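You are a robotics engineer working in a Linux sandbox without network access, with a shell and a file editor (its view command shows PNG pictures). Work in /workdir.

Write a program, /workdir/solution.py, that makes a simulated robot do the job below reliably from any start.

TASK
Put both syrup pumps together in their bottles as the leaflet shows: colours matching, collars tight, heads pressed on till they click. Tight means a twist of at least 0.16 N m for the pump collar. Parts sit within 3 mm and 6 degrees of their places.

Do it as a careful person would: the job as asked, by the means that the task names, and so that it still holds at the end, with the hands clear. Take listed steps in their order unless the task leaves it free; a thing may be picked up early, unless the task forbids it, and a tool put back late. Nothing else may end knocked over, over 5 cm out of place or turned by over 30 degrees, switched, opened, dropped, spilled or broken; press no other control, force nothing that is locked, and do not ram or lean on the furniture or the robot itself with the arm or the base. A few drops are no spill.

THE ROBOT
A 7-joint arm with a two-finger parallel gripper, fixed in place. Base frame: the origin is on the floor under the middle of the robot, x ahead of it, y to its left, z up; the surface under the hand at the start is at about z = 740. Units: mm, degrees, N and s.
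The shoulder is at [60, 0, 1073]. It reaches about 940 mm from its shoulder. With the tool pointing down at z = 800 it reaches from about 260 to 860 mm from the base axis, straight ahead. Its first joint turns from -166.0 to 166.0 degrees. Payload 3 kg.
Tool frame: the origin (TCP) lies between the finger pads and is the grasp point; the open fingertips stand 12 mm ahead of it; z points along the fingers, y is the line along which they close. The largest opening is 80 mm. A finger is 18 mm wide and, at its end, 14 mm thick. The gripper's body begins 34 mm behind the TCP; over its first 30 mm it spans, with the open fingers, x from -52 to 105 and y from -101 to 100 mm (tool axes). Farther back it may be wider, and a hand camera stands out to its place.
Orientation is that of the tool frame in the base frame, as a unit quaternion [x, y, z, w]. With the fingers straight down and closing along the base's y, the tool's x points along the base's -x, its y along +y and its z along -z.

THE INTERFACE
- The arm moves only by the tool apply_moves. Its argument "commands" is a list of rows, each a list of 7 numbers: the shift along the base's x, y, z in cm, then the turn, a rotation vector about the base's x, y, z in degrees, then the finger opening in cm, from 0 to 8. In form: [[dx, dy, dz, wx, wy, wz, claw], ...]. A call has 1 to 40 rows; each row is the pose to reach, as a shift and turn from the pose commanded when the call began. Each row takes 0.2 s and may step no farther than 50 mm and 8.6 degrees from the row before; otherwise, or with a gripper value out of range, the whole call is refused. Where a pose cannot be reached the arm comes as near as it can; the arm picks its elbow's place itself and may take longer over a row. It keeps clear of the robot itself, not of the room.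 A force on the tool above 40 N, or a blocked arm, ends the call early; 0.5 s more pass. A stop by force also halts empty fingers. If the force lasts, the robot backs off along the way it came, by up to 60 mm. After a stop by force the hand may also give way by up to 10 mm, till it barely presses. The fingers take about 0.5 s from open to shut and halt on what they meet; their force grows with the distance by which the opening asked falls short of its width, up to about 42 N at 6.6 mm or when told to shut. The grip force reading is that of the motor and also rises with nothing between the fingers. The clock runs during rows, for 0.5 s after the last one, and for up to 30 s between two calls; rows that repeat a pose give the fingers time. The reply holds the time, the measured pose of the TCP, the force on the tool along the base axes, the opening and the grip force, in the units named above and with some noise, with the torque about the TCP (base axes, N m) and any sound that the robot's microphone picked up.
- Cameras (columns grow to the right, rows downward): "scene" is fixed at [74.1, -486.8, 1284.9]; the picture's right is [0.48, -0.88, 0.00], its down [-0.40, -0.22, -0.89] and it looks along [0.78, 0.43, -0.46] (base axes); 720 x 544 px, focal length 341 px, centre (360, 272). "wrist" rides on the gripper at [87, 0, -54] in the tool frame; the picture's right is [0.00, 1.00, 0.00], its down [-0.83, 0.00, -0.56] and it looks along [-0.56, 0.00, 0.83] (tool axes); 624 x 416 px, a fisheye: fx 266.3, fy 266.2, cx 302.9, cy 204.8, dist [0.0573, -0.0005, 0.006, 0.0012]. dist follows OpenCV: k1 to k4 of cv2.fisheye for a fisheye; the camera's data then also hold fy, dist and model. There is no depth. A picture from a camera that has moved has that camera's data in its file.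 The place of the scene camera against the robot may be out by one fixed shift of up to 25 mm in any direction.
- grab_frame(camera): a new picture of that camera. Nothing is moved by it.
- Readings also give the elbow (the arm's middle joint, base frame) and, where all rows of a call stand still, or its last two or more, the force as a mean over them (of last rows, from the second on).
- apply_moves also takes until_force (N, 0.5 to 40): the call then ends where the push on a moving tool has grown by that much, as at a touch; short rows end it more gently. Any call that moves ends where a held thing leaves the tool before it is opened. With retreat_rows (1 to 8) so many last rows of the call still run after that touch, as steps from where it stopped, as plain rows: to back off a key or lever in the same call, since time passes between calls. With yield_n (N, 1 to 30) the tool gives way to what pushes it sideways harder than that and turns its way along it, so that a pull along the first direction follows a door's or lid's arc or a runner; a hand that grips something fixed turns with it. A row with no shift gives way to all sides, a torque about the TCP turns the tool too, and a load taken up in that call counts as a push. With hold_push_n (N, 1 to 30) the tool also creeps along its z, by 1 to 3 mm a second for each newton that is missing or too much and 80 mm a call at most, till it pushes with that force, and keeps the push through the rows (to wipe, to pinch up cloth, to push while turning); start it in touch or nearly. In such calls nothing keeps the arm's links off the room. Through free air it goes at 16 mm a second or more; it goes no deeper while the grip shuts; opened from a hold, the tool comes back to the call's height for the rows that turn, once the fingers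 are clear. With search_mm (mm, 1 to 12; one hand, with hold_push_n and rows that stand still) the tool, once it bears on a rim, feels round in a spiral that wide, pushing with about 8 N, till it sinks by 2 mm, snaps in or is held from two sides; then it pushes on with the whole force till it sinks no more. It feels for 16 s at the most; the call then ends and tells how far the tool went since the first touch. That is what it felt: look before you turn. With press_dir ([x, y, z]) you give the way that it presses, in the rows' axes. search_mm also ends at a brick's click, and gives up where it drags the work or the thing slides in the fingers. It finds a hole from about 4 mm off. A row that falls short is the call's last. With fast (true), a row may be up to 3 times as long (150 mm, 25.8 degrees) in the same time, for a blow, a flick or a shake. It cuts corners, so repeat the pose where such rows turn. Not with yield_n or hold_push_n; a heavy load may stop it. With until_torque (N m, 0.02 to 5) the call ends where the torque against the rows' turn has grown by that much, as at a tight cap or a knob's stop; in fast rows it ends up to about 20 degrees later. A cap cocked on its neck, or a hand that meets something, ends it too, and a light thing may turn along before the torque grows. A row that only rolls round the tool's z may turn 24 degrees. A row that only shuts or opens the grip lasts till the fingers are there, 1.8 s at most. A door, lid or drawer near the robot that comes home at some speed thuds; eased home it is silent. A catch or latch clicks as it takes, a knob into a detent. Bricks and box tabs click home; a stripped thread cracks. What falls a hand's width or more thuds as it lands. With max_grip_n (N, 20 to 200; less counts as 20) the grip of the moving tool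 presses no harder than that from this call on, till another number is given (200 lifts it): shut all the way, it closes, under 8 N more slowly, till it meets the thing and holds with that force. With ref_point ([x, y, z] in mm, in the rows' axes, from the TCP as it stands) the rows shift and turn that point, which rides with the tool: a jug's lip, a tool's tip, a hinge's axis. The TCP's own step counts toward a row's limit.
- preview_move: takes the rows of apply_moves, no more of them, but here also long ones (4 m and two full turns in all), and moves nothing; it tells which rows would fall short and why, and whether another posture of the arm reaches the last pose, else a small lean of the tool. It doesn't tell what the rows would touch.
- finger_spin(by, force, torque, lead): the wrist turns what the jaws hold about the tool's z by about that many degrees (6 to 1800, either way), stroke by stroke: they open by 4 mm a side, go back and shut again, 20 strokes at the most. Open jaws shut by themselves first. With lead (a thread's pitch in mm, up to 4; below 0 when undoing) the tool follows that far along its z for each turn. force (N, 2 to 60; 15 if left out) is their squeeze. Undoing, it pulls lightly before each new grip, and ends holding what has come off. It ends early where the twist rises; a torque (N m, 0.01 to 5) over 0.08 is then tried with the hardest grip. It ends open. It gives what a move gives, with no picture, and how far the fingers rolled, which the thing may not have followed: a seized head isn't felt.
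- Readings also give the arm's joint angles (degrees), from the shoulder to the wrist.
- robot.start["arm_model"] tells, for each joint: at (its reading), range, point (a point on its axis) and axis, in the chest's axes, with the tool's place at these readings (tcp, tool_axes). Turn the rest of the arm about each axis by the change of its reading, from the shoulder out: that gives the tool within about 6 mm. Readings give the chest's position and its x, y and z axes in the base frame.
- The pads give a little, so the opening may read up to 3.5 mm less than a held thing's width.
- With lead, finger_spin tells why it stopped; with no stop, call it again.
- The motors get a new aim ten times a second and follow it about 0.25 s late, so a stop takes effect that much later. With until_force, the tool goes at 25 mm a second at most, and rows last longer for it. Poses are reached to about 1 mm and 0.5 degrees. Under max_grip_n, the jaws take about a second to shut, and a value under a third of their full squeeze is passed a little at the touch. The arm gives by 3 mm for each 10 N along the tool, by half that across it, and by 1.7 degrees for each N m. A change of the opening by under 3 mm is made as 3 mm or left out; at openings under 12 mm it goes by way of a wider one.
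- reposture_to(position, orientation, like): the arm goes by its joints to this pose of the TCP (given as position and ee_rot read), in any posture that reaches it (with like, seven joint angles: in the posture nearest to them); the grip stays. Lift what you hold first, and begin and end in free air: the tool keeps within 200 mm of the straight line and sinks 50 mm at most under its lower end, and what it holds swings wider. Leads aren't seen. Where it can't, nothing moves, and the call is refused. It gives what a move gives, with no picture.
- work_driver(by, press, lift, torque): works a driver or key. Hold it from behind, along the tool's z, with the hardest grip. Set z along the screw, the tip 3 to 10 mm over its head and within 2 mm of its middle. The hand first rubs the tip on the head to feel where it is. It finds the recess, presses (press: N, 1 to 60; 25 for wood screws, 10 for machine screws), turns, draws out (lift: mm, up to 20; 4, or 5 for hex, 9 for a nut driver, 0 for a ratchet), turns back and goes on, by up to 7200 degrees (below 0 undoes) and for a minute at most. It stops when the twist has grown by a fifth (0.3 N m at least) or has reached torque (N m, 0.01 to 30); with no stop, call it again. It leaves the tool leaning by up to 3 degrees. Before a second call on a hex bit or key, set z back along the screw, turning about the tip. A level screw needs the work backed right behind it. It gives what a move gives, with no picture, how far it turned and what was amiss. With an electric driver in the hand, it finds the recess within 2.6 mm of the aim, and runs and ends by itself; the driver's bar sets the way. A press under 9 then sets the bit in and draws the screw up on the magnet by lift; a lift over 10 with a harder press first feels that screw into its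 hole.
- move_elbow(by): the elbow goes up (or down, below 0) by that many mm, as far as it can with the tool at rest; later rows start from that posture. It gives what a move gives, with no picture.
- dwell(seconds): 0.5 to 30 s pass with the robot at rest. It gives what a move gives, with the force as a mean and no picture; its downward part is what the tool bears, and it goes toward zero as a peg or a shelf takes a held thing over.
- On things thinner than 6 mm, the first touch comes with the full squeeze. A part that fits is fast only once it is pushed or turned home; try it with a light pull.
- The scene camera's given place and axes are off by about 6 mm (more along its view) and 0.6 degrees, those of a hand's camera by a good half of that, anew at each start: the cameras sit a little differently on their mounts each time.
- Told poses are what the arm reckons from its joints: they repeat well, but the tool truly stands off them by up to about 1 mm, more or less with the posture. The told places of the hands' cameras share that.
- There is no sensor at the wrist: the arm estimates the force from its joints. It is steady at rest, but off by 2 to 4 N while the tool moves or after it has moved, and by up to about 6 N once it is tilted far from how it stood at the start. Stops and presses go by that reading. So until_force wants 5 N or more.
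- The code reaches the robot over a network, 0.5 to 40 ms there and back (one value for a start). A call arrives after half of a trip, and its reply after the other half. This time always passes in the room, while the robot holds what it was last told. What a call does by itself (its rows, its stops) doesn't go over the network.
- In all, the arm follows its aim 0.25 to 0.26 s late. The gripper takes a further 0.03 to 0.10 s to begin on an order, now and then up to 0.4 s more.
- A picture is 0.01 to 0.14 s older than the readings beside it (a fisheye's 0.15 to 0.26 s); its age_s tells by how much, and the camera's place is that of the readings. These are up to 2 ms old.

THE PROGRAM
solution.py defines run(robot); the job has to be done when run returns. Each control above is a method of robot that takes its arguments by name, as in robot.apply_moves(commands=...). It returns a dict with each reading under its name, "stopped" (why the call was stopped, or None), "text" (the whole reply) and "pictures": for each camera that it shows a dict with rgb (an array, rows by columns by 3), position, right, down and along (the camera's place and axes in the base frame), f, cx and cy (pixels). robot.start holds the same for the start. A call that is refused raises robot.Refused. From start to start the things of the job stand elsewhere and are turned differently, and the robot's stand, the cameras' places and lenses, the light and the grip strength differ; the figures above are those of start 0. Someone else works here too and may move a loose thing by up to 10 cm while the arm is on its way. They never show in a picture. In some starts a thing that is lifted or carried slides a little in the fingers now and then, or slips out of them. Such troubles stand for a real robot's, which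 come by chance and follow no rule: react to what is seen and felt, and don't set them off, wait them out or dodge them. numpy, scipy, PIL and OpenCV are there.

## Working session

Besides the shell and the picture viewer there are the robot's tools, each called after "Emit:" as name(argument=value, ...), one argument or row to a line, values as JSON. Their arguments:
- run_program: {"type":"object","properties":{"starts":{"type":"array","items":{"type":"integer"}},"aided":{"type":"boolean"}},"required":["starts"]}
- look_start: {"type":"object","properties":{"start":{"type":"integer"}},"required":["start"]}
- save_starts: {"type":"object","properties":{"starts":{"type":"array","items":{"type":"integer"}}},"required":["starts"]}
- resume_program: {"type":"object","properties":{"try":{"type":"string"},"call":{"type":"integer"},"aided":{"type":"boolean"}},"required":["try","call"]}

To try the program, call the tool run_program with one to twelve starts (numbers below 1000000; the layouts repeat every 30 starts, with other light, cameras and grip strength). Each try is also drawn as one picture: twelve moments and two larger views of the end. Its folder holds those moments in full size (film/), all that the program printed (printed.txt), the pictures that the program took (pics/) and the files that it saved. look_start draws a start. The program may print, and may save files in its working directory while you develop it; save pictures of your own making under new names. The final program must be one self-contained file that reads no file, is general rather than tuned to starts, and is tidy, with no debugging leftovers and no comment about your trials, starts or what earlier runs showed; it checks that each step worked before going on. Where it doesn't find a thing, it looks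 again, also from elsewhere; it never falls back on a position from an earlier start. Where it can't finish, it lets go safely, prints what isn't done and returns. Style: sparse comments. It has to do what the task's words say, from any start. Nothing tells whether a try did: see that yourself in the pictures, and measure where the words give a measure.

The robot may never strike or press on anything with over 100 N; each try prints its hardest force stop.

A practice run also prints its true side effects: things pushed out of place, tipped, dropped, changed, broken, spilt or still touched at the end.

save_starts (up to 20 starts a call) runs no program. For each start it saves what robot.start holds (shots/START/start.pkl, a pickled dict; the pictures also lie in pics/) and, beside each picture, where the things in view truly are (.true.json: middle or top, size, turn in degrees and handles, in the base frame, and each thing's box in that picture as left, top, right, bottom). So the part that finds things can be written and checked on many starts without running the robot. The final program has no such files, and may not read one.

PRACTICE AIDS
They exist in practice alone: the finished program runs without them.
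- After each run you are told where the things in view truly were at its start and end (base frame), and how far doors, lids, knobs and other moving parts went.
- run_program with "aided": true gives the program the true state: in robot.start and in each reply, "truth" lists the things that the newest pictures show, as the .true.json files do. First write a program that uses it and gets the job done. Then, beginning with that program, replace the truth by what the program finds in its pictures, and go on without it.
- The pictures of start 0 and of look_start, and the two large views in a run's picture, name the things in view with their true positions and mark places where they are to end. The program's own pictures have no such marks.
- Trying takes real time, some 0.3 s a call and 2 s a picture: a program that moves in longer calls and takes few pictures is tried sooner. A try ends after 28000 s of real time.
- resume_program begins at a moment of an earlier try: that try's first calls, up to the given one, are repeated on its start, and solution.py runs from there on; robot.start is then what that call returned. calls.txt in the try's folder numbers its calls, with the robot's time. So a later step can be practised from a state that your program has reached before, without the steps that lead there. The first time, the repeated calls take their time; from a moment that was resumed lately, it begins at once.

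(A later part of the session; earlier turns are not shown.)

Emit:
run_program(
  starts=[20,21,22,23,24,25,26,27,28,29,18,11],
  aided=true,
)

```text
start 20: the program ran to its end; ended at 615 s after 256 calls; force stops 0; side effects: none; picture: runs/019_start20/film.png
truly, at the start (base frame, mm): syrup stand middle [606.0, 75.0, 803.0], turned 168.0 degrees; pump barrel middle [665.0, -251.0, 761.0], turned 34.0 degrees; pump spring middle [551.0, -287.0, 764.0], turned -98.0 degrees; red plunger middle [717.0, -337.0, 774.0], turned -75.0 degrees; pump barrel middle [600.0, -312.0, 761.0], turned 145.0 degrees; pump spring middle [564.0, -191.0, 764.0], turned 63.0 degrees; green plunger middle [745.0, -212.0, 774.0], turned -140.0 degrees; pump collar middle [670.0, 330.0, 760.0], turned 90.0 degrees; red pump head middle [555.0, 430.0, 756.0], turned 90.0 degrees; pump collar middle [670.0, 430.0, 760.0], turned 90.0 degrees; green pump head middle [555.0, 330.0, 756.0], turned 90.0 degrees; drying board middle [610.0, -200.0, 782.0], turned 90.0 degrees
truly, at the end (base frame, mm): syrup stand middle [606.0, 75.0, 803.0], turned 169.0 degrees; red plunger middle [667.0, 62.0, 893.0], turned -28.0 degrees; pump collar middle [667.0, 62.0, 871.0], turned 65.0 degrees; red pump head middle [670.0, 77.0, 918.0], turned 169.0 degrees; pump collar middle [545.0, 87.0, 871.0], turned 51.0 degrees; green pump head middle [549.0, 102.0, 918.0], turned 169.0 degrees; syrup pump leaflet middle [345.0, 60.0, 873.0], turned 89.0 degrees; drying board middle [610.0, -200.0, 782.0], turned 90.0 degrees; pump tray middle [610.0, 380.0, 746.0], turned 90.0 degrees
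truly, parts that move: snack box right back ear turns from 90 (shut) to 0 (open) degrees: 0 at the start, 0 to 0 on the way, 0 at the end; snack box back wall turns from 90 (shut) to 0 (open) degrees: 0 at the start, 0 to 0 on the way, 0 at the end; snack box left back ear turns from 90 (shut) to 0 (open) degrees: 0 at the start, 0 to 0 on the way, 0 at the end
  SEARCH 911.4 [  1.2   5.5 911.4] None real 1228

start 21: the program ran to its end; ended at 721 s after 309 calls; force stops 0; side effects: none; picture: runs/019_start21/film.png
truly, at the start (base frame, mm): syrup stand middle [643.0, 42.0, 803.0], turned -79.0 degrees; pump barrel middle [568.0, -301.0, 761.0], turned 59.0 degrees; pump spring middle [609.0, -349.0, 764.0], turned -9.0 degrees; red plunger middle [718.0, -377.0, 774.0], turned 74.0 degrees; pump barrel middle [564.0, -235.0, 761.0], turned 93.0 degrees; pump spring middle [641.0, -213.0, 764.0], turned 76.0 degrees; green plunger middle [796.0, -224.0, 765.0], turned 106.0 degrees; pump collar middle [670.0, 280.0, 760.0], turned 90.0 degrees; red pump head middle [555.0, 380.0, 756.0], turned 90.0 degrees; pump collar middle [670.0, 380.0, 760.0], turned 90.0 degrees; green pump head middle [555.0, 280.0, 756.0], turned 90.0 degrees; syrup pump leaflet middle [340.0, 62.0, 873.0], turned 91.0 degrees; pump tray middle [610.0, 330.0, 746.0], turned 90.0 degrees; drying board middle [610.0, -250.0, 782.0], turned 90.0 degrees
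truly, at the end (base frame, mm): syrup stand middle [642.0, 42.0, 803.0], turned -79.0 degrees; red plunger middle [631.0, 103.0, 893.0], turned 145.0 degrees; pump collar middle [654.0, -19.0, 870.0], turned 55.0 degrees; red pump head middle [616.0, 100.0, 917.0], turned -79.0 degrees; pump collar middle [630.0, 103.0, 871.0], turned 74.0 degrees; green pump head middle [639.0, -21.0, 918.0], turned -78.0 degrees; drying board middle [610.0, -250.0, 782.0], turned 90.0 degrees; syrup pump leaflet middle [340.0, 62.0, 873.0], turned 91.0 degrees
truly, parts that move: snack box back wall turns from 90 (shut) to 0 (open) degrees: 0 at the start, 0 to 0 on the way, 0 at the end
TROUBLE the spring is no longer where it was
TROUBLE the green head is no longer where it was real 1365

start 22: the program ran to its end; ended at 679 s after 279 calls; force stops 0; side effects: none; picture: runs/019_start22/film.png
truly, at the start (base frame, mm): syrup stand middle [701.0, 154.0, 803.0], turned -8.0 degrees; pump barrel middle [595.0, -147.0, 761.0], turned 85.0 degrees; pump spring middle [679.0, -245.0, 764.0], turned 63.0 degrees; red plunger middle [792.0, -150.0, 774.0], turned -57.0 degrees; pump barrel middle [711.0, -183.0, 761.0], turned -27.0 degrees; pump spring middle [576.0, -249.0, 764.0], turned -62.0 degrees; green plunger middle [893.0, -219.0, 765.0], turned 118.0 degrees; pump collar middle [720.0, 380.0, 760.0], turned 90.0 degrees; red pump head middle [605.0, 480.0, 756.0], turned 90.0 degrees; pump collar middle [720.0, 480.0, 760.0], turned 90.0 degrees; green pump head middle [605.0, 380.0, 756.0], turned 90.0 degrees; syrup pump leaflet middle [391.0, 161.0, 873.0], turned 91.0 degrees
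truly, at the end (base frame, mm): syrup stand middle [701.0, 154.0, 803.0], turned -8.0 degrees; pump collar middle [639.0, 163.0, 871.0], turned 52.0 degrees; red pump head middle [637.0, 147.0, 918.0], turned -7.0 degrees; pump collar middle [762.0, 145.0, 871.0], turned 78.0 degrees; green pump head middle [760.0, 130.0, 918.0], turned -8.0 degrees; syrup pump leaflet middle [391.0, 161.0, 873.0], turned 91.0 degrees; pump tray middle [660.0, 430.0, 746.0], turned 90.0 degrees; drying board middle [660.0, -150.0, 782.0], turned 90.0 degrees
  MEND
  SEARCH 909.4 [ -3.3   4.9 909.4] None
  SEARCH 911.9 [  0.2   5.  911.9] stopped in row 5: it sank and bears again, or is held from two sides; the c real 1348

start 23: the program ran to its end; ended at 786 s after 328 calls; force stops 0; side effects: none; picture: runs/019_start23/film.png
truly, at the start (base frame, mm): syrup stand middle [672.0, -16.0, 803.0], turned 166.0 degrees; pump barrel middle [475.0, -431.0, 762.0], turned 0.0 degrees; pump spring middle [611.0, -271.0, 764.0], turned 91.0 degrees; red plunger middle [743.0, -124.0, 747.0], turned -6.0 degrees; pump barrel middle [620.0, -382.0, 761.0], turned -88.0 degrees; pump spring middle [577.0, -428.0, 764.0], turned 100.0 degrees; green plunger middle [834.0, -155.0, 765.0], turned 66.0 degrees; pump collar middle [670.0, 230.0, 760.0], turned 90.0 degrees; red pump head middle [555.0, 330.0, 756.0], turned 90.0 degrees; pump collar middle [670.0, 330.0, 760.0], turned 90.0 degrees; green pump head middle [555.0, 230.0, 756.0], turned 90.0 degrees; syrup pump leaflet middle [341.0, -22.0, 873.0], turned 89.0 degrees; pump tray middle [610.0, 280.0, 746.0], turned 90.0 degrees
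truly, at the end (base frame, mm): syrup stand middle [672.0, -16.0, 803.0], turned 166.0 degrees; red plunger middle [732.0, -30.0, 893.0], turned -4.0 degrees; pump collar middle [732.0, -31.0, 870.0], turned 61.0 degrees; red pump head middle [735.0, -16.0, 918.0], turned 166.0 degrees; pump collar middle [611.0, -2.0, 871.0], turned 85.0 degrees; green pump head middle [615.0, 13.0, 918.0], turned 166.0 degrees; syrup pump leaflet middle [341.0, -22.0, 873.0], turned 89.0 degrees; pump tray middle [610.0, 280.0, 746.0], turned 90.0 degrees; drying board middle [610.0, -300.0, 782.0], turned 90.0 degrees
DROP stopped in row 10: the held thing left the tool; the commanded pose is now the measured one [ 575.1 -316.
TROUBLE the barrel slipped out
  MOVE red plunger [ 1.2  9.9 -1. ] [ 740.  -141.5  757.8] 16.4 16.4 cost 6.6 [ 663.6 -203.8  767.5]
  SEARCH 859.8 [ -1.1  -0.5 859.8] stopped in row 5: it sank and bears again, or is held from two sides; the c real 1477

start 24: the program ran to its end; ended at 183 s after 61 calls; force stops 0; side effects: none; picture: runs/019_start24/film.png
truly, at the start (base frame, mm): syrup stand middle [631.0, 92.0, 803.0], turned -97.0 degrees; pump barrel middle [581.0, -162.0, 761.0], turned -148.0 degrees; pump spring middle [521.0, -194.0, 764.0], turned 45.0 degrees; red plunger middle [682.0, -105.0, 774.0], turned -127.0 degrees; pump barrel middle [445.0, -192.0, 754.0], turned 48.0 degrees; pump spring middle [611.0, -304.0, 764.0], turned -99.0 degrees; green plunger middle [742.0, -215.0, 774.0], turned 163.0 degrees; pump collar middle [670.0, 330.0, 760.0], turned 90.0 degrees; red pump head middle [555.0, 430.0, 756.0], turned 90.0 degrees; pump collar middle [670.0, 430.0, 760.0], turned 90.0 degrees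; green pump head middle [555.0, 330.0, 756.0], turned 90.0 degrees; syrup pump leaflet middle [354.0, 90.0, 873.0], turned 91.0 degrees; pump tray middle [610.0, 380.0, 746.0], turned 90.0 degrees
truly, at the end (base frame, mm): syrup stand middle [631.0, 92.0, 803.0], turned -97.0 degrees; pump barrel middle [639.0, 154.0, 819.0], turned -116.0 degrees; pump spring middle [521.0, -194.0, 764.0], turned 45.0 degrees; red plunger middle [682.0, -105.0, 774.0], turned -127.0 degrees; pump barrel middle [445.0, -192.0, 754.0], turned 48.0 degrees; pump spring middle [611.0, -304.0, 764.0], turned -99.0 degrees; green plunger middle [742.0, -215.0, 774.0], turned 163.0 degrees; pump collar middle [670.0, 330.0, 760.0], turned 90.0 degrees; red pump head middle [555.0, 430.0, 756.0], turned 90.0 degrees; pump collar middle [670.0, 430.0, 760.0], turned 90.0 degrees; green pump head middle [555.0, 330.0, 756.0], turned 90.0 degrees; syrup pump leaflet middle [354.0, 90.0, 873.0], turned 91.0 degrees; pump tray middle [610.0, 380.0, 746.0], turned 90.0 degrees; drying board middle [610.0, -200.0, 782.0], turned 90.0 degrees
Stopped because there is no way to take the barrel. Not done: barrel (green bottle), spring (red bottle), spring (green bottle), plunger (red bottle), plunger (green bottle), collar (red bottle), collar (green bottle), head (red bottle), head (green bottle).
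 real 520

start 25: the program ran to its end; ended at 691 s after 297 calls; force stops 0; side effects: none; picture: runs/019_start25/film.png
truly, at the start (base frame, mm): syrup stand middle [642.0, 152.0, 803.0], turned 89.0 degrees; pump barrel middle [699.0, -125.0, 761.0], turned -173.0 degrees; pump spring middle [561.0, -275.0, 764.0], turned -177.0 degrees; red plunger middle [850.0, -208.0, 747.0], turned -89.0 degrees; pump barrel middle [519.0, -227.0, 760.0], turned 21.0 degrees; pump spring middle [662.0, -254.0, 764.0], turned -146.0 degrees; green plunger middle [807.0, -263.0, 774.0], turned -167.0 degrees; pump collar middle [720.0, 380.0, 760.0], turned 90.0 degrees; red pump head middle [605.0, 480.0, 756.0], turned 90.0 degrees; pump collar middle [720.0, 480.0, 760.0], turned 90.0 degrees; green pump head middle [605.0, 380.0, 756.0], turned 90.0 degrees; syrup pump leaflet middle [394.0, 134.0, 873.0], turned 90.0 degrees
truly, at the end (base frame, mm): syrup stand middle [642.0, 153.0, 803.0], turned 89.0 degrees; pump collar middle [641.0, 91.0, 871.0], turned 75.0 degrees; red pump head middle [656.0, 91.0, 918.0], turned 88.0 degrees; pump collar middle [644.0, 215.0, 870.0], turned 89.0 degrees; green pump head middle [659.0, 214.0, 918.0], turned 88.0 degrees; syrup pump leaflet middle [383.0, 160.0, 873.0], turned 86.0 degrees; pump tray middle [660.0, 430.0, 746.0], turned 90.0 degrees
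  MOVE red plunger [ 9.9  0.5 -1.1] [ 853.9 -208.4  755.7] 11.0 11.0 cost 7.8 [ 725.  -152.8  766.5]
  SEARCH 867.4 [  0.7  -2.9 867.2] None
  MEND real 1305

start 26: the program ran to its end; ended at 599 s after 253 calls; force stops 0; side effects: none; picture: runs/019_start26/film.png
truly, at the start (base frame, mm): syrup stand middle [654.0, 53.0, 803.0], turned 9.0 degrees; pump barrel middle [661.0, -309.0, 761.0], turned 7.0 degrees; pump spring middle [574.0, -139.0, 764.0], turned -77.0 degrees; red plunger middle [746.0, -280.0, 774.0], turned 103.0 degrees; pump barrel middle [434.0, -205.0, 755.0], turned 81.0 degrees; pump spring middle [617.0, -328.0, 764.0], turned -80.0 degrees; green plunger middle [802.0, -142.0, 765.0], turned 98.0 degrees; pump collar middle [670.0, 330.0, 760.0], turned 90.0 degrees; red pump head middle [555.0, 430.0, 756.0], turned 90.0 degrees; pump collar middle [670.0, 430.0, 760.0], turned 90.0 degrees; green pump head middle [555.0, 330.0, 756.0], turned 90.0 degrees; syrup pump leaflet middle [337.0, 103.0, 873.0], turned 89.0 degrees; drying board middle [610.0, -200.0, 782.0], turned 90.0 degrees
truly, at the end (base frame, mm): syrup stand middle [654.0, 53.0, 803.0], turned 9.0 degrees; red plunger middle [592.0, 43.0, 893.0], turned 172.0 degrees; pump collar middle [592.0, 43.0, 870.0], turned 99.0 degrees; red pump head middle [594.0, 28.0, 918.0], turned 9.0 degrees; pump collar middle [715.0, 63.0, 871.0], turned 86.0 degrees; green pump head middle [718.0, 48.0, 918.0], turned 10.0 degrees; drying board middle [610.0, -200.0, 782.0], turned 90.0 degrees; syrup pump leaflet middle [337.0, 103.0, 873.0], turned 89.0 degrees
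truly, parts that move: snack box right back ear turns from 90 (shut) to 0 (open) degrees: 0 at the start, 0 to 0 on the way, 0 at the end; snack box back wall turns from 90 (shut) to 0 (open) degrees: 0 at the start, 0 to 0 on the way, 0 at the end; snack box left back ear turns from 90 (shut) to 0 (open) degrees: 0 at the start, 0 to 0 on the way, 0 at the end
 real 1156

start 27: the program ran to its end; ended at 638 s after 270 calls; force stops 0; side effects: none; picture: runs/019_start27/film.png
truly, at the start (base frame, mm): syrup stand middle [654.0, 182.0, 803.0], turned 4.0 degrees; pump barrel middle [595.0, -226.0, 761.0], turned -97.0 degrees; pump spring middle [581.0, -109.0, 764.0], turned 127.0 degrees; red plunger middle [810.0, 30.0, 774.0], turned -35.0 degrees; pump barrel middle [672.0, -215.0, 761.0], turned 17.0 degrees; pump spring middle [643.0, -110.0, 764.0], turned 164.0 degrees; green plunger middle [785.0, -117.0, 774.0], turned -164.0 degrees; pump collar middle [720.0, 430.0, 760.0], turned 90.0 degrees; red pump head middle [605.0, 530.0, 756.0], turned 90.0 degrees; pump collar middle [720.0, 530.0, 760.0], turned 90.0 degrees; green pump head middle [605.0, 430.0, 756.0], turned 90.0 degrees; syrup pump leaflet middle [400.0, 190.0, 873.0], turned 90.0 degrees
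truly, at the end (base frame, mm): syrup stand middle [654.0, 182.0, 803.0], turned 4.0 degrees; red plunger middle [593.0, 178.0, 893.0], turned -16.0 degrees; pump collar middle [593.0, 178.0, 871.0], turned 69.0 degrees; red pump head middle [594.0, 163.0, 918.0], turned 4.0 degrees; pump collar middle [716.0, 186.0, 871.0], turned 96.0 degrees; green pump head middle [718.0, 171.0, 918.0], turned 4.0 degrees; syrup pump leaflet middle [400.0, 190.0, 873.0], turned 90.0 degrees; drying board middle [704.0, -112.0, 782.0], turned 94.0 degrees; pump tray middle [660.0, 480.0, 746.0], turned 90.0 degrees
truly, parts that move: snack box right back ear turns from 90 (shut) to 0 (open) degrees: 0 at the start, 0 to 0 on the way, 0 at the end; snack box back wall turns from 90 (shut) to 0 (open) degrees: 0 at the start, 0 to 0 on the way, 0 at the end; snack box left back ear turns from 90 (shut) to 0 (open) degrees: 0 at the start, 0 to 0 on the way, 0 at the end
  MEND real 1265

start 28: the program ran to its end; ended at 576 s after 245 calls; force stops 0; side effects: none; picture: runs/019_start28/film.png
truly, at the start (base frame, mm): syrup stand middle [661.0, 74.0, 803.0], turned -7.0 degrees; pump barrel middle [549.0, -357.0, 760.0], turned 89.0 degrees; pump spring middle [660.0, -165.0, 764.0], turned -29.0 degrees; red plunger middle [770.0, -227.0, 774.0], turned -32.0 degrees; pump barrel middle [547.0, -264.0, 761.0], turned 97.0 degrees; pump spring middle [482.0, -311.0, 764.0], turned 139.0 degrees; green plunger middle [748.0, -173.0, 774.0], turned -170.0 degrees; pump collar middle [670.0, 280.0, 760.0], turned 90.0 degrees; red pump head middle [555.0, 380.0, 756.0], turned 90.0 degrees; pump collar middle [670.0, 380.0, 760.0], turned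 90.0 degrees; green pump head middle [555.0, 280.0, 756.0], turned 90.0 degrees; syrup pump leaflet middle [354.0, 40.0, 873.0], turned 90.0 degrees; drying board middle [624.0, -272.0, 782.0], turned 93.0 degrees
truly, at the end (base frame, mm): syrup stand middle [661.0, 74.0, 803.0], turned -7.0 degrees; red plunger middle [600.0, 83.0, 893.0], turned 21.0 degrees; pump collar middle [600.0, 83.0, 871.0], turned 88.0 degrees; red pump head middle [598.0, 68.0, 917.0], turned -8.0 degrees; pump collar middle [723.0, 66.0, 871.0], turned 55.0 degrees; green pump head middle [721.0, 51.0, 918.0], turned -6.0 degrees; pump tray middle [610.0, 330.0, 746.0], turned 90.0 degrees; syrup pump leaflet middle [354.0, 40.0, 873.0], turned 90.0 degrees
truly, parts that move: snack box right back ear turns from 90 (shut) to 0 (open) degrees: 0 at the start, 0 to 0 on the way, 0 at the end; snack box back wall turns from 90 (shut) to 0 (open) degrees: 0 at the start, 0 to 0 on the way, 0 at the end; snack box left back ear turns from 90 (shut) to 0 (open) degrees: 0 at the start, 0 to 0 on the way, 0 at the end
 real 1135

start 29: the program ran to its end; ended at 759 s after 323 calls; force stops 0; side effects: none; picture: runs/019_start29/film.png
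truly, at the start (base frame, mm): syrup stand middle [660.0, 174.0, 803.0], turned -16.0 degrees; pump barrel middle [655.0, -250.0, 754.0], turned 60.0 degrees; pump spring middle [699.0, -152.0, 764.0], turned -158.0 degrees; red plunger middle [787.0, 22.0, 774.0], turned -27.0 degrees; pump barrel middle [604.0, -120.0, 761.0], turned 34.0 degrees; pump spring middle [596.0, -215.0, 764.0], turned -25.0 degrees; green plunger middle [851.0, -145.0, 747.0], turned 65.0 degrees; pump collar middle [720.0, 430.0, 760.0], turned 90.0 degrees; red pump head middle [605.0, 530.0, 756.0], turned 90.0 degrees; pump collar middle [720.0, 530.0, 760.0], turned 90.0 degrees; green pump head middle [605.0, 430.0, 756.0], turned 90.0 degrees; syrup pump leaflet middle [393.0, 176.0, 873.0], turned 91.0 degrees; drying board middle [660.0, -100.0, 782.0], turned 90.0 degrees
truly, at the end (base frame, mm): syrup stand middle [660.0, 173.0, 803.0], turned -16.0 degrees; pump collar middle [600.0, 190.0, 871.0], turned 61.0 degrees; red pump head middle [596.0, 177.0, 918.0], turned -16.0 degrees; pump collar middle [719.0, 157.0, 871.0], turned 76.0 degrees; green pump head middle [715.0, 142.0, 918.0], turned -15.0 degrees; syrup pump leaflet middle [393.0, 176.0, 873.0], turned 91.0 degrees; drying board middle [660.0, -100.0, 782.0], turned 90.0 degrees; pump tray middle [660.0, 480.0, 746.0], turned 90.0 degrees
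truly, parts that move: snack box right back ear turns from 90 (shut) to 0 (open) degrees: 0 at the start, 0 to 0 on the way, 0 at the end; snack box back wall turns from 90 (shut) to 0 (open) degrees: 0 at the start, 0 to 0 on the way, 0 at the end; snack box left back ear turns from 90 (shut) to 0 (open) degrees: 0 at the start, 0 to 0 on the way, 0 at the end
  SEARCH 870.8 [  0.3   0.  870.8] stopped in row 5: it sank and bears again, or is held from two sides; the c
  MOVE green plunger [ 9.9 -0.7 -1.1] [ 831.4 -144.   754.3] 16.4 16.4 cost 4.4 [ 722.9 -118.4  764.8]
  SEARCH 860.2 [ -0.7  -0.2 860.2] stopped in row 5: it sank and bears again, or is held from two sides; the c
  MEND
TROUBLE the red head is no longer where it was real 1391

start 18: the program ran to its end; ended at 671 s after 273 calls; force stops 0; side effects: none; picture: runs/019_start18/film.png
truly, at the start (base frame, mm): syrup stand middle [555.0, -458.0, 803.0], turned -22.0 degrees; pump barrel middle [202.0, -636.0, 761.0], turned 61.0 degrees; pump spring middle [200.0, -571.0, 764.0], turned -126.0 degrees; red plunger middle [567.0, -666.0, 765.0], turned -132.0 degrees; pump barrel middle [263.0, -536.0, 760.0], turned -92.0 degrees; pump spring middle [299.0, -566.0, 764.0], turned 70.0 degrees; green plunger middle [533.0, -695.0, 765.0], turned -135.0 degrees; pump collar middle [743.0, -275.0, 760.0], turned 45.0 degrees; red pump head middle [732.0, -123.0, 756.0], turned 45.0 degrees; pump collar middle [813.0, -205.0, 760.0], turned 45.0 degrees; green pump head middle [661.0, -194.0, 756.0], turned 45.0 degrees; syrup pump leaflet middle [342.0, -208.0, 873.0], turned 44.0 degrees; pump tray middle [735.0, -198.0, 746.0], turned 45.0 degrees
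truly, at the end (base frame, mm): syrup stand middle [555.0, -459.0, 803.0], turned -22.0 degrees; red plunger middle [498.0, -436.0, 893.0], turned -94.0 degrees; green plunger middle [614.0, -482.0, 893.0], turned -142.0 degrees; pump collar middle [498.0, -436.0, 871.0], turned 28.0 degrees; red pump head middle [492.0, -450.0, 918.0], turned -22.0 degrees; pump collar middle [613.0, -482.0, 870.0], turned 39.0 degrees; green pump head middle [608.0, -496.0, 918.0], turned -22.0 degrees; pump tray middle [735.0, -198.0, 746.0], turned 45.0 degrees; drying board middle [326.0, -608.0, 782.0], turned 45.0 degrees; syrup pump leaflet middle [342.0, -208.0, 873.0], turned 44.0 degrees
  MOVE spring [ 0.  0. 10.] [ 196.6 -572.5  780. ] 15.4 15.4 cost 9.1 [ 357.5 -654.   780.5] real 1244

start 11: the program ran to its end; ended at 745 s after 316 calls; force stops 0; side effects: none; picture: runs/019_start11/film.png
truly, at the start (base frame, mm): syrup stand middle [743.0, 19.0, 803.0], turned 27.0 degrees; pump barrel middle [457.0, -252.0, 752.0], turned 15.0 degrees; pump spring middle [674.0, -220.0, 764.0], turned 24.0 degrees; red plunger middle [772.0, -349.0, 774.0], turned -80.0 degrees; pump barrel middle [636.0, -280.0, 761.0], turned 16.0 degrees; pump spring middle [550.0, -345.0, 764.0], turned 21.0 degrees; green plunger middle [819.0, -279.0, 765.0], turned 18.0 degrees; pump collar middle [720.0, 280.0, 760.0], turned 90.0 degrees; red pump head middle [605.0, 380.0, 756.0], turned 90.0 degrees; pump collar middle [720.0, 380.0, 760.0], turned 90.0 degrees; green pump head middle [605.0, 280.0, 756.0], turned 90.0 degrees; syrup pump leaflet middle [400.0, 40.0, 873.0], turned 90.0 degrees
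truly, at the end (base frame, mm): syrup stand middle [743.0, 17.0, 803.0], turned 27.0 degrees; pump collar middle [687.0, -11.0, 871.0], turned 72.0 degrees; red pump head middle [695.0, -24.0, 918.0], turned 27.0 degrees; pump collar middle [798.0, 45.0, 871.0], turned 44.0 degrees; green pump head middle [805.0, 31.0, 918.0], turned 27.0 degrees; pump tray middle [660.0, 330.0, 746.0], turned 90.0 degrees; drying board middle [660.0, -250.0, 782.0], turned 90.0 degrees; syrup pump leaflet middle [401.0, 39.0, 873.0], turned 90.0 degrees
  MOVE barrel [-3.9  9.2  0.9] [ 445.7 -224.2  756.4] 23.6 23.6 cost 6.3 [579.8  93.  756.7]
TROUBLE the collar is no longer where it was real 1380
```

```bash
cd /workdir; cat runs/019_start24/log.txt | cut -c1-220 | grep -v "^  view" | tail -50; cat dev/e_plan.py
```

```text
  rows 18  [ 453.  -193.2  840. ] off [-0.1 -0.4 -0.2] F [0.6 0.9 1.4] w 80.0 t 91.7  
  travel planned [-25.  11.  -0. 144.  -7.  34. -19.] got [-15.  11. -10. 144.  -4.  34. -22.] gap [55.9]
     judge barrel [ 444.6 -192.3  754.1] [-6.5  7.6  0.4] 0.74 1.57
found barrel [ 444.6 -192.3  754.1] [-6.5  7.6  0.4] 1.57 err [-0.4 -0.3  0.1] tilt 88 yaw 48.0
     judge red plunger [ 681.8 -104.8  773.8] [ 0.  0. 10.] 0.91 1.81
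found red plunger [ 681.8 -104.8  773.8] [ 0.  0. 10.] 1.81 err [-0.2  0.2 -0.2] tilt 0 yaw -127.0
     judge green plunger [ 741.6 -214.7  773.8] [ 0.  0. 10.] 0.90 1.76
found green plunger [ 741.6 -214.7  773.8] [ 0.  0. 10.] 1.76 err [-0.4  0.3 -0.2] tilt 0 yaw 163.0
     judge spring [ 611.1 -303.9  764. ] [ 0.  0. 10.] 0.70 1.95
found spring [ 611.1 -303.9  764. ] [ 0.  0. 10.] 1.95 err [0.1 0.1 0. ] tilt 0 yaw -99.0
     judge spring [ 520.9 -194.   764. ] [ 0.  0. 10.] 0.66 1.77
found spring [ 520.9 -194.   764. ] [ 0.  0. 10.] 1.77 err [-0.1 -0.   0. ] tilt 0 yaw 45.0
  grasp barrel cost 22.5 lean 75.0 h 17.0 open 45.1 [ 548.2 -107.3  766.5] [ 0.5 -1.6 -9.9] [ 3.8 -9.1  1.7]
  rows 24  [ 546.4 -100.8  805.8] off [ 0.2  0.1 -0.1] F [ 0.5  1.  -0.2] w 45.0 t 106.0  
  travel planned [-12.  21.  -1. 139. -28.  18. -99.] got [  -8.   21.   -4.  139.  -25.   17. -101.] gap [48.8]
  before grasp [-0.2  0.3  0. ] [ 0.   0.  -0.1] 0.90 0.86 err [ 0.3  0.6 -0.6] tilt 85 yaw -148.0
  rows 2  [ 546.3 -102.5  797.8] off [-0.2 -0.6 -0.2] F [ 0.2  1.1 -0.1] w 45.0 t 107.2  
  rows 12 {'until_force': 9} [ 548.6 -107.1  766.1] off [ 0.5 -0.1 -0.4] F [-0.2  0.2 -0.8] w 45.0 t 110.1  
  rows 2  [ 548.6 -107.1  766.1] off [ 0.4 -0.1 -0.3] F [-0.2  0.2 -0.7] w 22.9 t 111.2  
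  held [16.2 -0.   4. ] [-9.7 -0.  -2.6] 22.9
  rows 4  [ 548.  -107.2  836.3] off [-0.3 -0.1 -0. ] F [-0.7 -0.8 -1.3] w 22.9 t 112.5  
  rows 22  [ 642.9  150.8 1126.8] off [-0.  -0.2 -0. ] F [-3.   1.9 -0.5] w 22.9 t 117.7  
  travel planned [  -2.   47.    0.   54.   54.  134. -122.] got [ -19.   50.   32.   57.   36.  126. -115.] gap [134.1]
  posture [  -3.   47.    3.   54.   52.  133. -122.] [-0.1  0.3  0.1] 119.3 None
  rows 7  [ 638.3  153.7 1008.5] off [ 0.1 -0.5 -0.2] F [-1.2  2.8 -0.4] w 22.9 t 121.2  
  travel planned [  -1.   53.    0.   60.   47.  127. -136.] got [  -2.   53.    3.   61.   45.  126. -135.] gap [133.4]
  in hand [0.1 0.  0.1] [ 0.1 -0.   0. ] 0.32 err [-6.4 -7.8 -0.3] tilt 9 yaw -116.0 nominal err [-6.2 -7.8 -0.2] tilt 9 yaw -116.0
  SLID? [ 1.7 -1.8 -0.5] [-9.2  0.7 -0.8] 0.62 err [ 0.6 -1.3 -1.1] tilt 9 yaw -116.0
  stack [0. 0. 0.] 0.00 0.00
  rows 3  [ 638.2  155.6 1008.4] off [-0.2  0.1 -0.2] F [-1.2  2.3  0.2] w 22.9 t 124.5  
  rows 15 {'until_force': 7} [638.6 155.2 943.4] off [ 0.2 -0.3  0.1] F [-2.   2.  -0.8] w 22.9 t 128.0  
  rows 32 {'until_force': 7} [638.9 155.4 883.7] off [ 0.5 -0.1  0.4] F [-0.9  1.4  0.2] w 22.9 t 134.9  
  lowered to 865.4 [-0.9  1.4  0.2] 22.9
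  rows 2  [639.  155.8 882.8] off [ 0.5  0.3 -0.6] F [-0.8  1.2 -0.4] w 47.7 t 136.0  
  rows 3  [660.9 137.9 890.1] off [-9.5  4.5 -3.1] F [-0.8  0.7 -0.4] w 47.7 t 137.4  
  rows 9  [672.1 155.1 908.6] off [ 0.4  0.9 -0.2] F [0.3 0.7 0. ] w 47.7 t 139.9  
  travel planned [   9.   36.    1.   89.   14.   75. -149.] got [   3.   36.    9.   89.   10.   74. -146.] gap [117.1]
  posture [   8.   36.    3.   89.   13.   74. -148.] [-0.1 -0.   0.4] 140.8 None
  rows 6  [639.1 154.3 944.6] off [ 0.6  0.3 -0.4] F [1.5 0.2 0.4] w 47.7 t 142.6  
  travel planned [  15.   17.    0.  115.   -0.   48. -160.] got [  12.   17.    3.  115.   -1.   48. -159.] gap [148.3]
  rows 13  [638.1 153.8 944.7] off [-0.4 -0.2 -0.3] F [ 0.9 -1.2  0.9] w 47.7 t 146.0  
  travel planned [ 15.  17.  -0. 115.  -0.  48. -75.] got [ 23.  17.  -9. 116.   4.  47. -78.] gap [148.5]
  rows 13  [638.9 154.2 944.6] off [ 0.4  0.2 -0.4] F [ 0.8 -0.2 -1.3] w 47.7 t 149.4  
  travel planned [ 15.  17.  -0. 115.  -0.  48.  10.] got [ 32.  18. -18. 115.   7.  48.   5.] gap [147.8]
  follow [-0.4 -0.   0. ] [ 0.1 -0.1  0. ] 0.72
  inspect barrel [ 0.1  0.4 -0.1] [0.2 0.1 0. ] 0.83 err [-0.5  0.5 -0.1] tilt 0 yaw -116.0
## barrel green 149.4 call 58
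  rows 2  [639.  154.2 944.6] off [ 0.4  0.1 -0.3] F [ 1.2 -0.  -1.2] w 55.8 t 180.7  
  rows 2  [639.1 154.2 950. ] off [0.4 0.1 0.2] F [ 1.   0.2 -1.7] w 55.8 t 181.6  
  rows 3  [ 638.9  154.  1000.2] off [ 0.1 -0.1  0.3] F [ 0.3  1.3 -0.6] w 55.8 t 182.7  
# ---------------------------------------------------------------- grasps

# heights along a part's axis: the best one to hold it at, and the lowest from which it can be fitted
HOLDS = {"barrel": (-15, -30), "spring": (27, 22), "plunger": (42, 26), "collar": (35, 35), "head": (18, 4)}
# height of a part's origin: at home, where it may first catch, while its place is looked at, and low enough to let go
PLACES = {
    "barrel": (866, 974, 992, 918),
    "spring": (838, 880, 896, 875),
    "plunger": (868, 880, 896, 875),
    "collar": (854, 887, 945, 864),
    "head": (906, 918, 936, 914),
}
SQUAT = ("collar", "head")
RUN_IN, TIP = 40.0, 72.0


class Grasp:
    """A tool pose at a part; the part spans more than its width until the fingers have squared it."""

    def __init__(self, part, pos, rot, opening, width=None, span=None):
        self.part, self.pos, self.rot, self.opening, self.width, self.span = part, pos, rot, opening, width, span
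        self.cost = 0.0


def in_tool(part, pos, rot):
    return part.carried(-pos, rot.T, pos)


def gripped(part, pos, rot):
    """The part in the tool frame, once the fingers have squared and centred it."""
    held = in_tool(part, pos, rot)
    square = held.axis * ([0, 1, 0] if abs(held.axis[1]) > 0.85 else [1, 0, 1])
    held = held.carried(0, turn_onto(held.axis, square), held.at(-held.pos @ held.axis))
    return held.moved(held.pos - held.middle * [0, 1, 0])


def wide_open(part):
    return 2 * part.shape.radius + 16


def posture_cost(room, pos, rot, now=None):
    q, spare = room.kin.solve(pos, rot)
    gap = room.arm_gap(q)
    cost = np.maximum(0, 20 - spare) / 4 + np.maximum(0, 45 - gap) / 10
    if now is not None:
        cost += np.abs(q - now).max(1) / 150
    return np.where((spare > 3) & (gap > 8), cost, np.inf)


def hidden_share(part, eyes, others):
    """How much of the part each eye finds hidden, or set against other things."""
    points = part.skin()[::len(part.shape.skin) // 12]
    hidden, crowded = np.zeros((2, len(eyes), len(points)), bool)
    for other in others:
        if norm(other.middle - part.middle) < 170:
            hidden |= other.blocks(eyes[:, None], points, 1)
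            crowded |= other.blocks(eyes[:, None], points, 3, 9)
    return hidden.mean(1) + 0.3 * crowded.mean(1)


def placings(room, held, bottle, now=None):
    """Tool rotations that set the held part upright into a bottle, with their costs."""
    yaws = heading(bottle.rot[:, 0]) + (np.zeros(1) if held.kind == "head" else np.arange(0, 360, 15.0))
    rot = about_z(yaws) @ held.rot.T
    home, _, high, low = PLACES[held.kind]
    pos = np.array([*bottle.pos[:2], max(home, low - 8)]) - rot @ held.pos
    costs = posture_cost(room, np.vstack([pos, pos + (high - low + 8) * UP]), np.vstack([rot, rot]), now)
    gap = np.min([box_gap(room.points(room.stacks[bottle.colour][1:]), pos, rot, *hand_boxes(0, fingers=False), 30.0),
                  room.hand_gap(pos, rot, wide_open(held), skip=room.stacks[bottle.colour])], 0)
    return rot, costs.reshape(2, -1).mean(0) * 1.5 + np.where(gap < 2, np.inf, (30 - gap) / 10)


def approaches(part, fitting):
    """Tool poses round a part: its width there, the room it needs, the tool's lean against its axis, and a cost."""
    best, lowest = HOLDS[part.kind]
    slim, upright = part.shape.radius < 17, abs(part.axis[2]) > 0.7
    spins = np.arange(0.0, 360, 7.5) if upright else \
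        heading(UP @ part.rot) + np.add.outer([0, 180], np.arange(-24.0, 25, 6)).ravel()
    most = 18 * slim + (0 if fitting or upright else 27 if slim else 18)
    spin, aside, skew, lean = grid(spins, (0.0, -3, 3) if slim and upright else [0.0], np.arange(-most, most + 1, 9.0),
                                   np.arange(-90.0, 91, 5) if fitting else np.arange(-180.0, 180, 5))
    rot = part.rot @ about_z(spin) @ about_x(skew) @ about_y(-lean) @ DOWN
    tilt, roll = angle_between(rot[:, :, 2], -UP), np.abs(rot[:, 2, 1])
    heights = best + np.arange(-90.0, 40, 2)
    i, height = grid(np.flatnonzero((tilt < 51) & (roll < 0.45)), heights[heights >= (lowest if fitting else -200)])
    cos, sin = np.cos(np.radians(lean[i])), np.abs(np.sin(np.radians(lean[i])))
    radius, bottom, top = part.shape.solid.T[..., None]
    middle, reach = height - 2 * cos, 10 * np.abs(cos) + 9 * sin
    overlap = np.minimum(top, middle + reach) - np.maximum(bottom, middle - reach)
    widest = (radius * (overlap > -1.5)).max(0)
    length = (np.maximum(overlap, 0) * (radius == widest)).sum(0)
    cost = (tilt / 25 + 12 * roll + np.abs(skew) / 3 + np.abs(aside) / 1.5)[i] + np.maximum(14 - length, 0) / 3
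    cost += np.maximum(14 - length, 0) * np.abs(skew[i]) / 20
    cost += np.minimum(np.abs(height - best) / 6, 2.5)
    if fitting:
        cost += np.abs(lean[i]) / 12 + 1.5 * (lean[i] < -40) + 4 * (part.kind == "collar") * (lean[i] != 0)
    if part.kind == "head":
        spout = np.abs(np.sin(np.radians(spin[i])))
        cost += np.where((spout > 0.72) & (widest > 15), np.inf, 6 * spout)
    keep = (length > 7.9) & np.isfinite(cost)
    i, width = i[keep], 2 * widest[keep]
    pos = part.at(height[keep]) + aside[i, None] * level(spin[i]) @ part.rot.T
    return pos, rot[i], width, skew[i], lean[i], cost[keep]


def end_approaches(part):
    """The same for taking a short part that lies by its two ends."""
    side, skew, tilt = grid((-90, 90), np.arange(-24.0, 25, 8), np.arange(-50.0, 51, 5))
    rot, each = about_z(heading(part.axis) + side + skew) @ about_y(tilt) @ DOWN, np.ones(len(side))
    return np.outer(each, part.middle), rot, each * part.shape.high, skew, 0 * each, 7 + np.abs([skew / 3, tilt / 25]).sum(0)


def shove(firm, before, after):
    """How far a part would push the firm things on its way from one pose to another."""
    share = np.linspace(0, 1, 9)[:, None]
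    gaps = firm.query(before + share[..., None] * (after - before), distance_upper_bound=5)[0]
    return ((1 - share) * norm(after - before) * ((gaps < 1.8) & (gaps[0] > 2.5))).max()


def grasps(room, part, now, fitting, skip, enough):
    """The grasps that are free of all things, the likely best first, as long as their cost is below enough()."""
    options = [approaches(part, fitting)]
    if not fitting and abs(part.axis[2]) < 0.7 and part.kind != "barrel":
        options.append(end_approaches(part))
    pos, rot, width, skew, lean, cost = map(np.concatenate, zip(*options))
    span = width / np.cos(np.radians(skew)) + 20 * np.abs(np.tan(np.radians(skew)))
    for failed in room.failed:
        cost += 6 * ((norm(pos - failed.pos) < 14) & (np.abs(rot[:, :, 1] @ failed.rot[:, 1]) > 0.9))
    skip = [part, *skip]
    cloud, skin = room.points(skip), part.skin()
    firm = KDTree(np.vstack([t.skin() for t in room.holders + room.bottles] + [leaflet_skin(room.leaflet)]))
    for batch in np.array_split(np.argsort(cost), len(cost) // 250 + 1):
        if not len(batch) or cost[batch[0]] >= enough():
            return
        for size in np.unique(span[batch]):
            i = batch[span[batch] == size]
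            rise = np.maximum(0, 1.2 - room.height(pos[i], rot[i], size + 8))
            pos[i] += rise[:, None] * unit(UP - rot[i, 2, 1:2] * rot[i, :, 1])
            cost[i] += np.where(rise > 10.5, np.inf, rise / 4)
            for points, boxes in ((cloud, hand_boxes(size + 8)), (skin, hand_boxes(0, fingers=False))):
                i = i[cost[i] < enough()]
                if len(i):
                    cost[i[box_gap(points, pos[i], rot[i], *boxes, 1.0) < 0.5]] = np.inf
        batch = batch[cost[batch] < enough()]
        if not len(batch):
            continue
        cost[batch] += posture_cost(room, pos[batch], rot[batch], now)
        cost[batch] += 3 * hidden_share(part, pos[batch] + rot[batch] @ (CAMERA - RUN_IN * UP), room.besides(*skip))
        for i, spare in itertools.product(batch[np.argsort(cost[batch])], (9, 6.5, 4)):
            grasp = Grasp(part, pos[i], rot[i], span[i] + 2 * spare, width[i], span[i])
            grasp.cost = cost[i] + (9 - spare) / 2
            if grasp.cost >= enough() or grasp.opening > 80:
                continue
            way = pos[i] + np.vstack([np.outer([0, -13, -26, -RUN_IN], rot[i, :, 2]), np.outer([20, 45, 70], UP)])
            rots, boxes = np.tile(rot[i], (len(way), 1, 1)), hand_boxes(grasp.opening)
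            gap = box_gap(cloud, way, rots, *boxes, 8.0).min()
            grasp.cost += (8 - gap) ** 2 / 10
            if gap < 0.5 or grasp.cost >= enough() or room.height(way[:1], rots[:1], grasp.opening)[0] < 0.5:
                continue
            squared = gripped(part, pos[i], rot[i]).carried(pos[i], rot[i])
            grasp.cost += shove(firm, skin, squared.skin()) / 1.2
            if grasp.cost < enough() and box_gap(skin, way[:2], rots[:2], *boxes, 1.0).min() > 0.5:
                yield grasp, lean[i]


def can_work(room, grasp):
    ends = grasp.pos + [0 * UP, -RUN_IN * grasp.rot[:, 2], 70 * UP]
    return np.isfinite(posture_cost(room, ends, np.array([grasp.rot] * 3))).all()


def best_grasp(room, part, bottle, now, skip=(), limit=25.0):
    """The grasp that best suits both the taking and the fitting, if there is one."""
    best, place_costs = None, {}
    for way_round in [part] + [part.flipped()] * (part.kind == "spring"):
        for grasp, lean in grasps(room, way_round, now, True, [part, *skip], lambda: limit - 0.5):
            held = gripped(way_round, grasp.pos, grasp.rot)
            key = lean, round((held.pos @ held.axis) / 15), part.kind == "head" and round(heading(held.rot[1]))
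            if key not in place_costs:
                place_costs[key] = placings(room, held, bottle)[1].min()
            grasp.cost += place_costs[key]
            if grasp.cost < limit and can_work(room, grasp):
                best, limit, grasp.lean = grasp, grasp.cost, lean
    if best:
        part.pos, part.rot, best.part = best.part.pos, best.part.rot, part
    if best: log("  grasp", part, "cost %.1f" % best.cost, "lean", best.lean, "h", (best.pos - best.part.pos) @ best.part.axis, "open", best.opening, best.pos, best.rot[:, 2] * 10, best.rot[:, 0] * 10)
    return best


def free_spots(room, part):
    """Poses of the part on flat and empty ground amid the work, the best first."""
    corners = np.vstack([slab.rim(100) for slab in (*room.slabs, room.leaflet)])[:, :2].astype(np.float32)
    hull, skin = cv2.convexHull(corners), (part.skin() - part.middle)[::5]
    x, y = grid(*[np.arange(a, b, 20.0) for a, b in zip(corners.min(0), corners.max(0))])
    places = np.array([(*p, 0) for p in zip(x, y) if cv2.pointPolygonTest(hull, p, True) > 25])
    cloud = room.points([part])
    low, tall = (KDTree(points[:, :2]) for points in (cloud, cloud[cloud[:, 2] > 795]))
    spots = []
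    for yaw in np.arange(0, 360, 30.0):
        feet = places[:, None] + skin @ about_z(yaw).T
        floor, gap = room.floor(feet, 3.0), low.query(feet[..., :2])[0].min(1)
        cost = -np.minimum(gap, 40) / 8 - np.minimum(tall.query(places[:, :2])[0], 130) / 15
        cost += norm((places - part.middle)[:, :2]) / 110 + abs(wrap(yaw)) / 120
        off_rim = np.abs(room.tray.outside(feet)).min(1) > 35
        for i in np.flatnonzero((np.ptp(floor, axis=1) == 0) & (gap > 16) & off_rim):
            spots.append((cost[i], places[i] + (floor[i, 0] - skin[:, 2].min()) * UP, yaw))
    for _, middle, yaw in sorted(spots, key=lambda spot: spot[0]):
        yield part.carried(middle - part.middle, about_z(yaw), part.middle)


def needs_tipping(part):
    return part.kind in SQUAT and part.axis[2] < 0.7


def tipped(room, grasp, angle):
    """The gripped part, swung about the closing line toward upright, if the hand can set it down so."""
    held = gripped(grasp.part, grasp.pos, grasp.rot)
    rot = min((turn(a * grasp.rot[:, 1]) @ grasp.rot for a in (-angle, angle)), key=lambda r: r[2, 2])
    laid = held.carried(0, rot)
    gain = angle_between(grasp.part.axis, UP) - angle_between(laid.axis, UP)
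    fall = -room.height((TABLE - laid.skin()[:, 2].min()) * UP[None], rot[None], grasp.opening)[0]
    steep = angle_between(rot[:, 2], -UP) > 54 or (laid.kind == "head" and abs(laid.rot[2, 0]) > 0.45)
    if angle and (gain < angle - 8 or steep or fall > (15 if laid.kind == "head" else 3)):
        return None
    return laid.moved(laid.pos + grasp.pos)


def holds_for_moving(room, part, now, angle, skip=(), limit=35.0):
    """The best few grasps for laying a part down tipped by an angle, each with the part as it will then hang."""
    found = []
    for grasp, _ in grasps(room, part, now, False, skip, lambda: limit):
        laid = tipped(room, grasp, angle)
        if laid and can_work(room, grasp):
            found.append((grasp, laid))
            limit = min(limit, grasp.cost + 1) * (len(found) < 20)
    return sorted(found, key=lambda f: f[0].cost)[:3]


def best_end(room, grasp, laid, bottle, now):
    """Where to set a gripped part down, so that it can be fitted or stood up from there."""
    held, best = gripped(grasp.part, grasp.pos, grasp.rot), None
    swung = angle_between(laid.axis, grasp.part.axis) > 50
    for spot in itertools.islice(free_spots(room, laid), 0, 2500 if swung else 500, 7):
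        rot, limit = spot.rot @ held.rot.T, best.cost if best else 22
        end = Grasp(spot, spot.pos - rot @ held.pos, rot, min(80, grasp.width + 14))
        end.pos += UP * max(0.5, 1.5 - room.height(end.pos[None], rot[None], end.opening)[0])
        if room.hand_gap(end.pos[None], rot[None], end.opening)[0] < 8 or not can_work(room, end):
            continue
        if swung:
            return end
        if needs_tipping(spot):
            then = [hold for hold, _ in holds_for_moving(room, spot, now, TIP, limit=limit)]
        else:
            then = [best_grasp(room, spot, bottle, now, limit=limit)]
        if any(then):
            best, end.cost = end, then[0].cost
            if best.cost < 13:
                break
    return best


def best_move(room, part, bottle, now, skip=()):
    """A grasp and a pose for setting the part down: tipped toward upright, or where it is easier to take."""
    for angle in (TIP, 0) if needs_tipping(part) else (0,):
        for grasp, laid in holds_for_moving(room, part, now, angle, skip):
            with room.without(part):
                end = best_end(room, grasp, laid, bottle, now)
            if end:
                return grasp, end
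    return None


def best_plan(room, parts, bottle, now, skip=()):
    """A grasp for fitting one of the parts, or else a grasp and a pose for setting one down."""
    plans = [(grasp, None) for grasp in (best_grasp(room, part, bottle, now, skip) for part in parts) if grasp]
    plans = plans or list(filter(None, (best_move(room, part, bottle, now, skip) for part in parts)))
    return min(plans, key=lambda plan: plan[0].cost, default=None)


def next_move(room, parts, bottle, now):
    """The best plan; where another loose part hampers it, that one is moved first."""
    plan = best_plan(room, parts, bottle, now)
    cost = plan[0].cost if plan else np.inf
    unhampered = cost > 25 and len(room.loose) > 1 and best_plan(room, parts, bottle, now, list(room.loose))
    if unhampered and unhampered[0].cost < cost - 8:
        grasp = unhampered[0]
        hand = grasp.pos[None], grasp.rot[None], *hand_boxes(grasp.opening), 99.0
        in_way = min((t for t in room.loose if t is not grasp.part), key=lambda t: box_gap(t.skin(), *hand)[0])
        plan = best_move(room, in_way, bottle, now) or unhampered
    if plan is None:
        raise Lost(f"there is no way to take the {parts[0]}")
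    return plan
```

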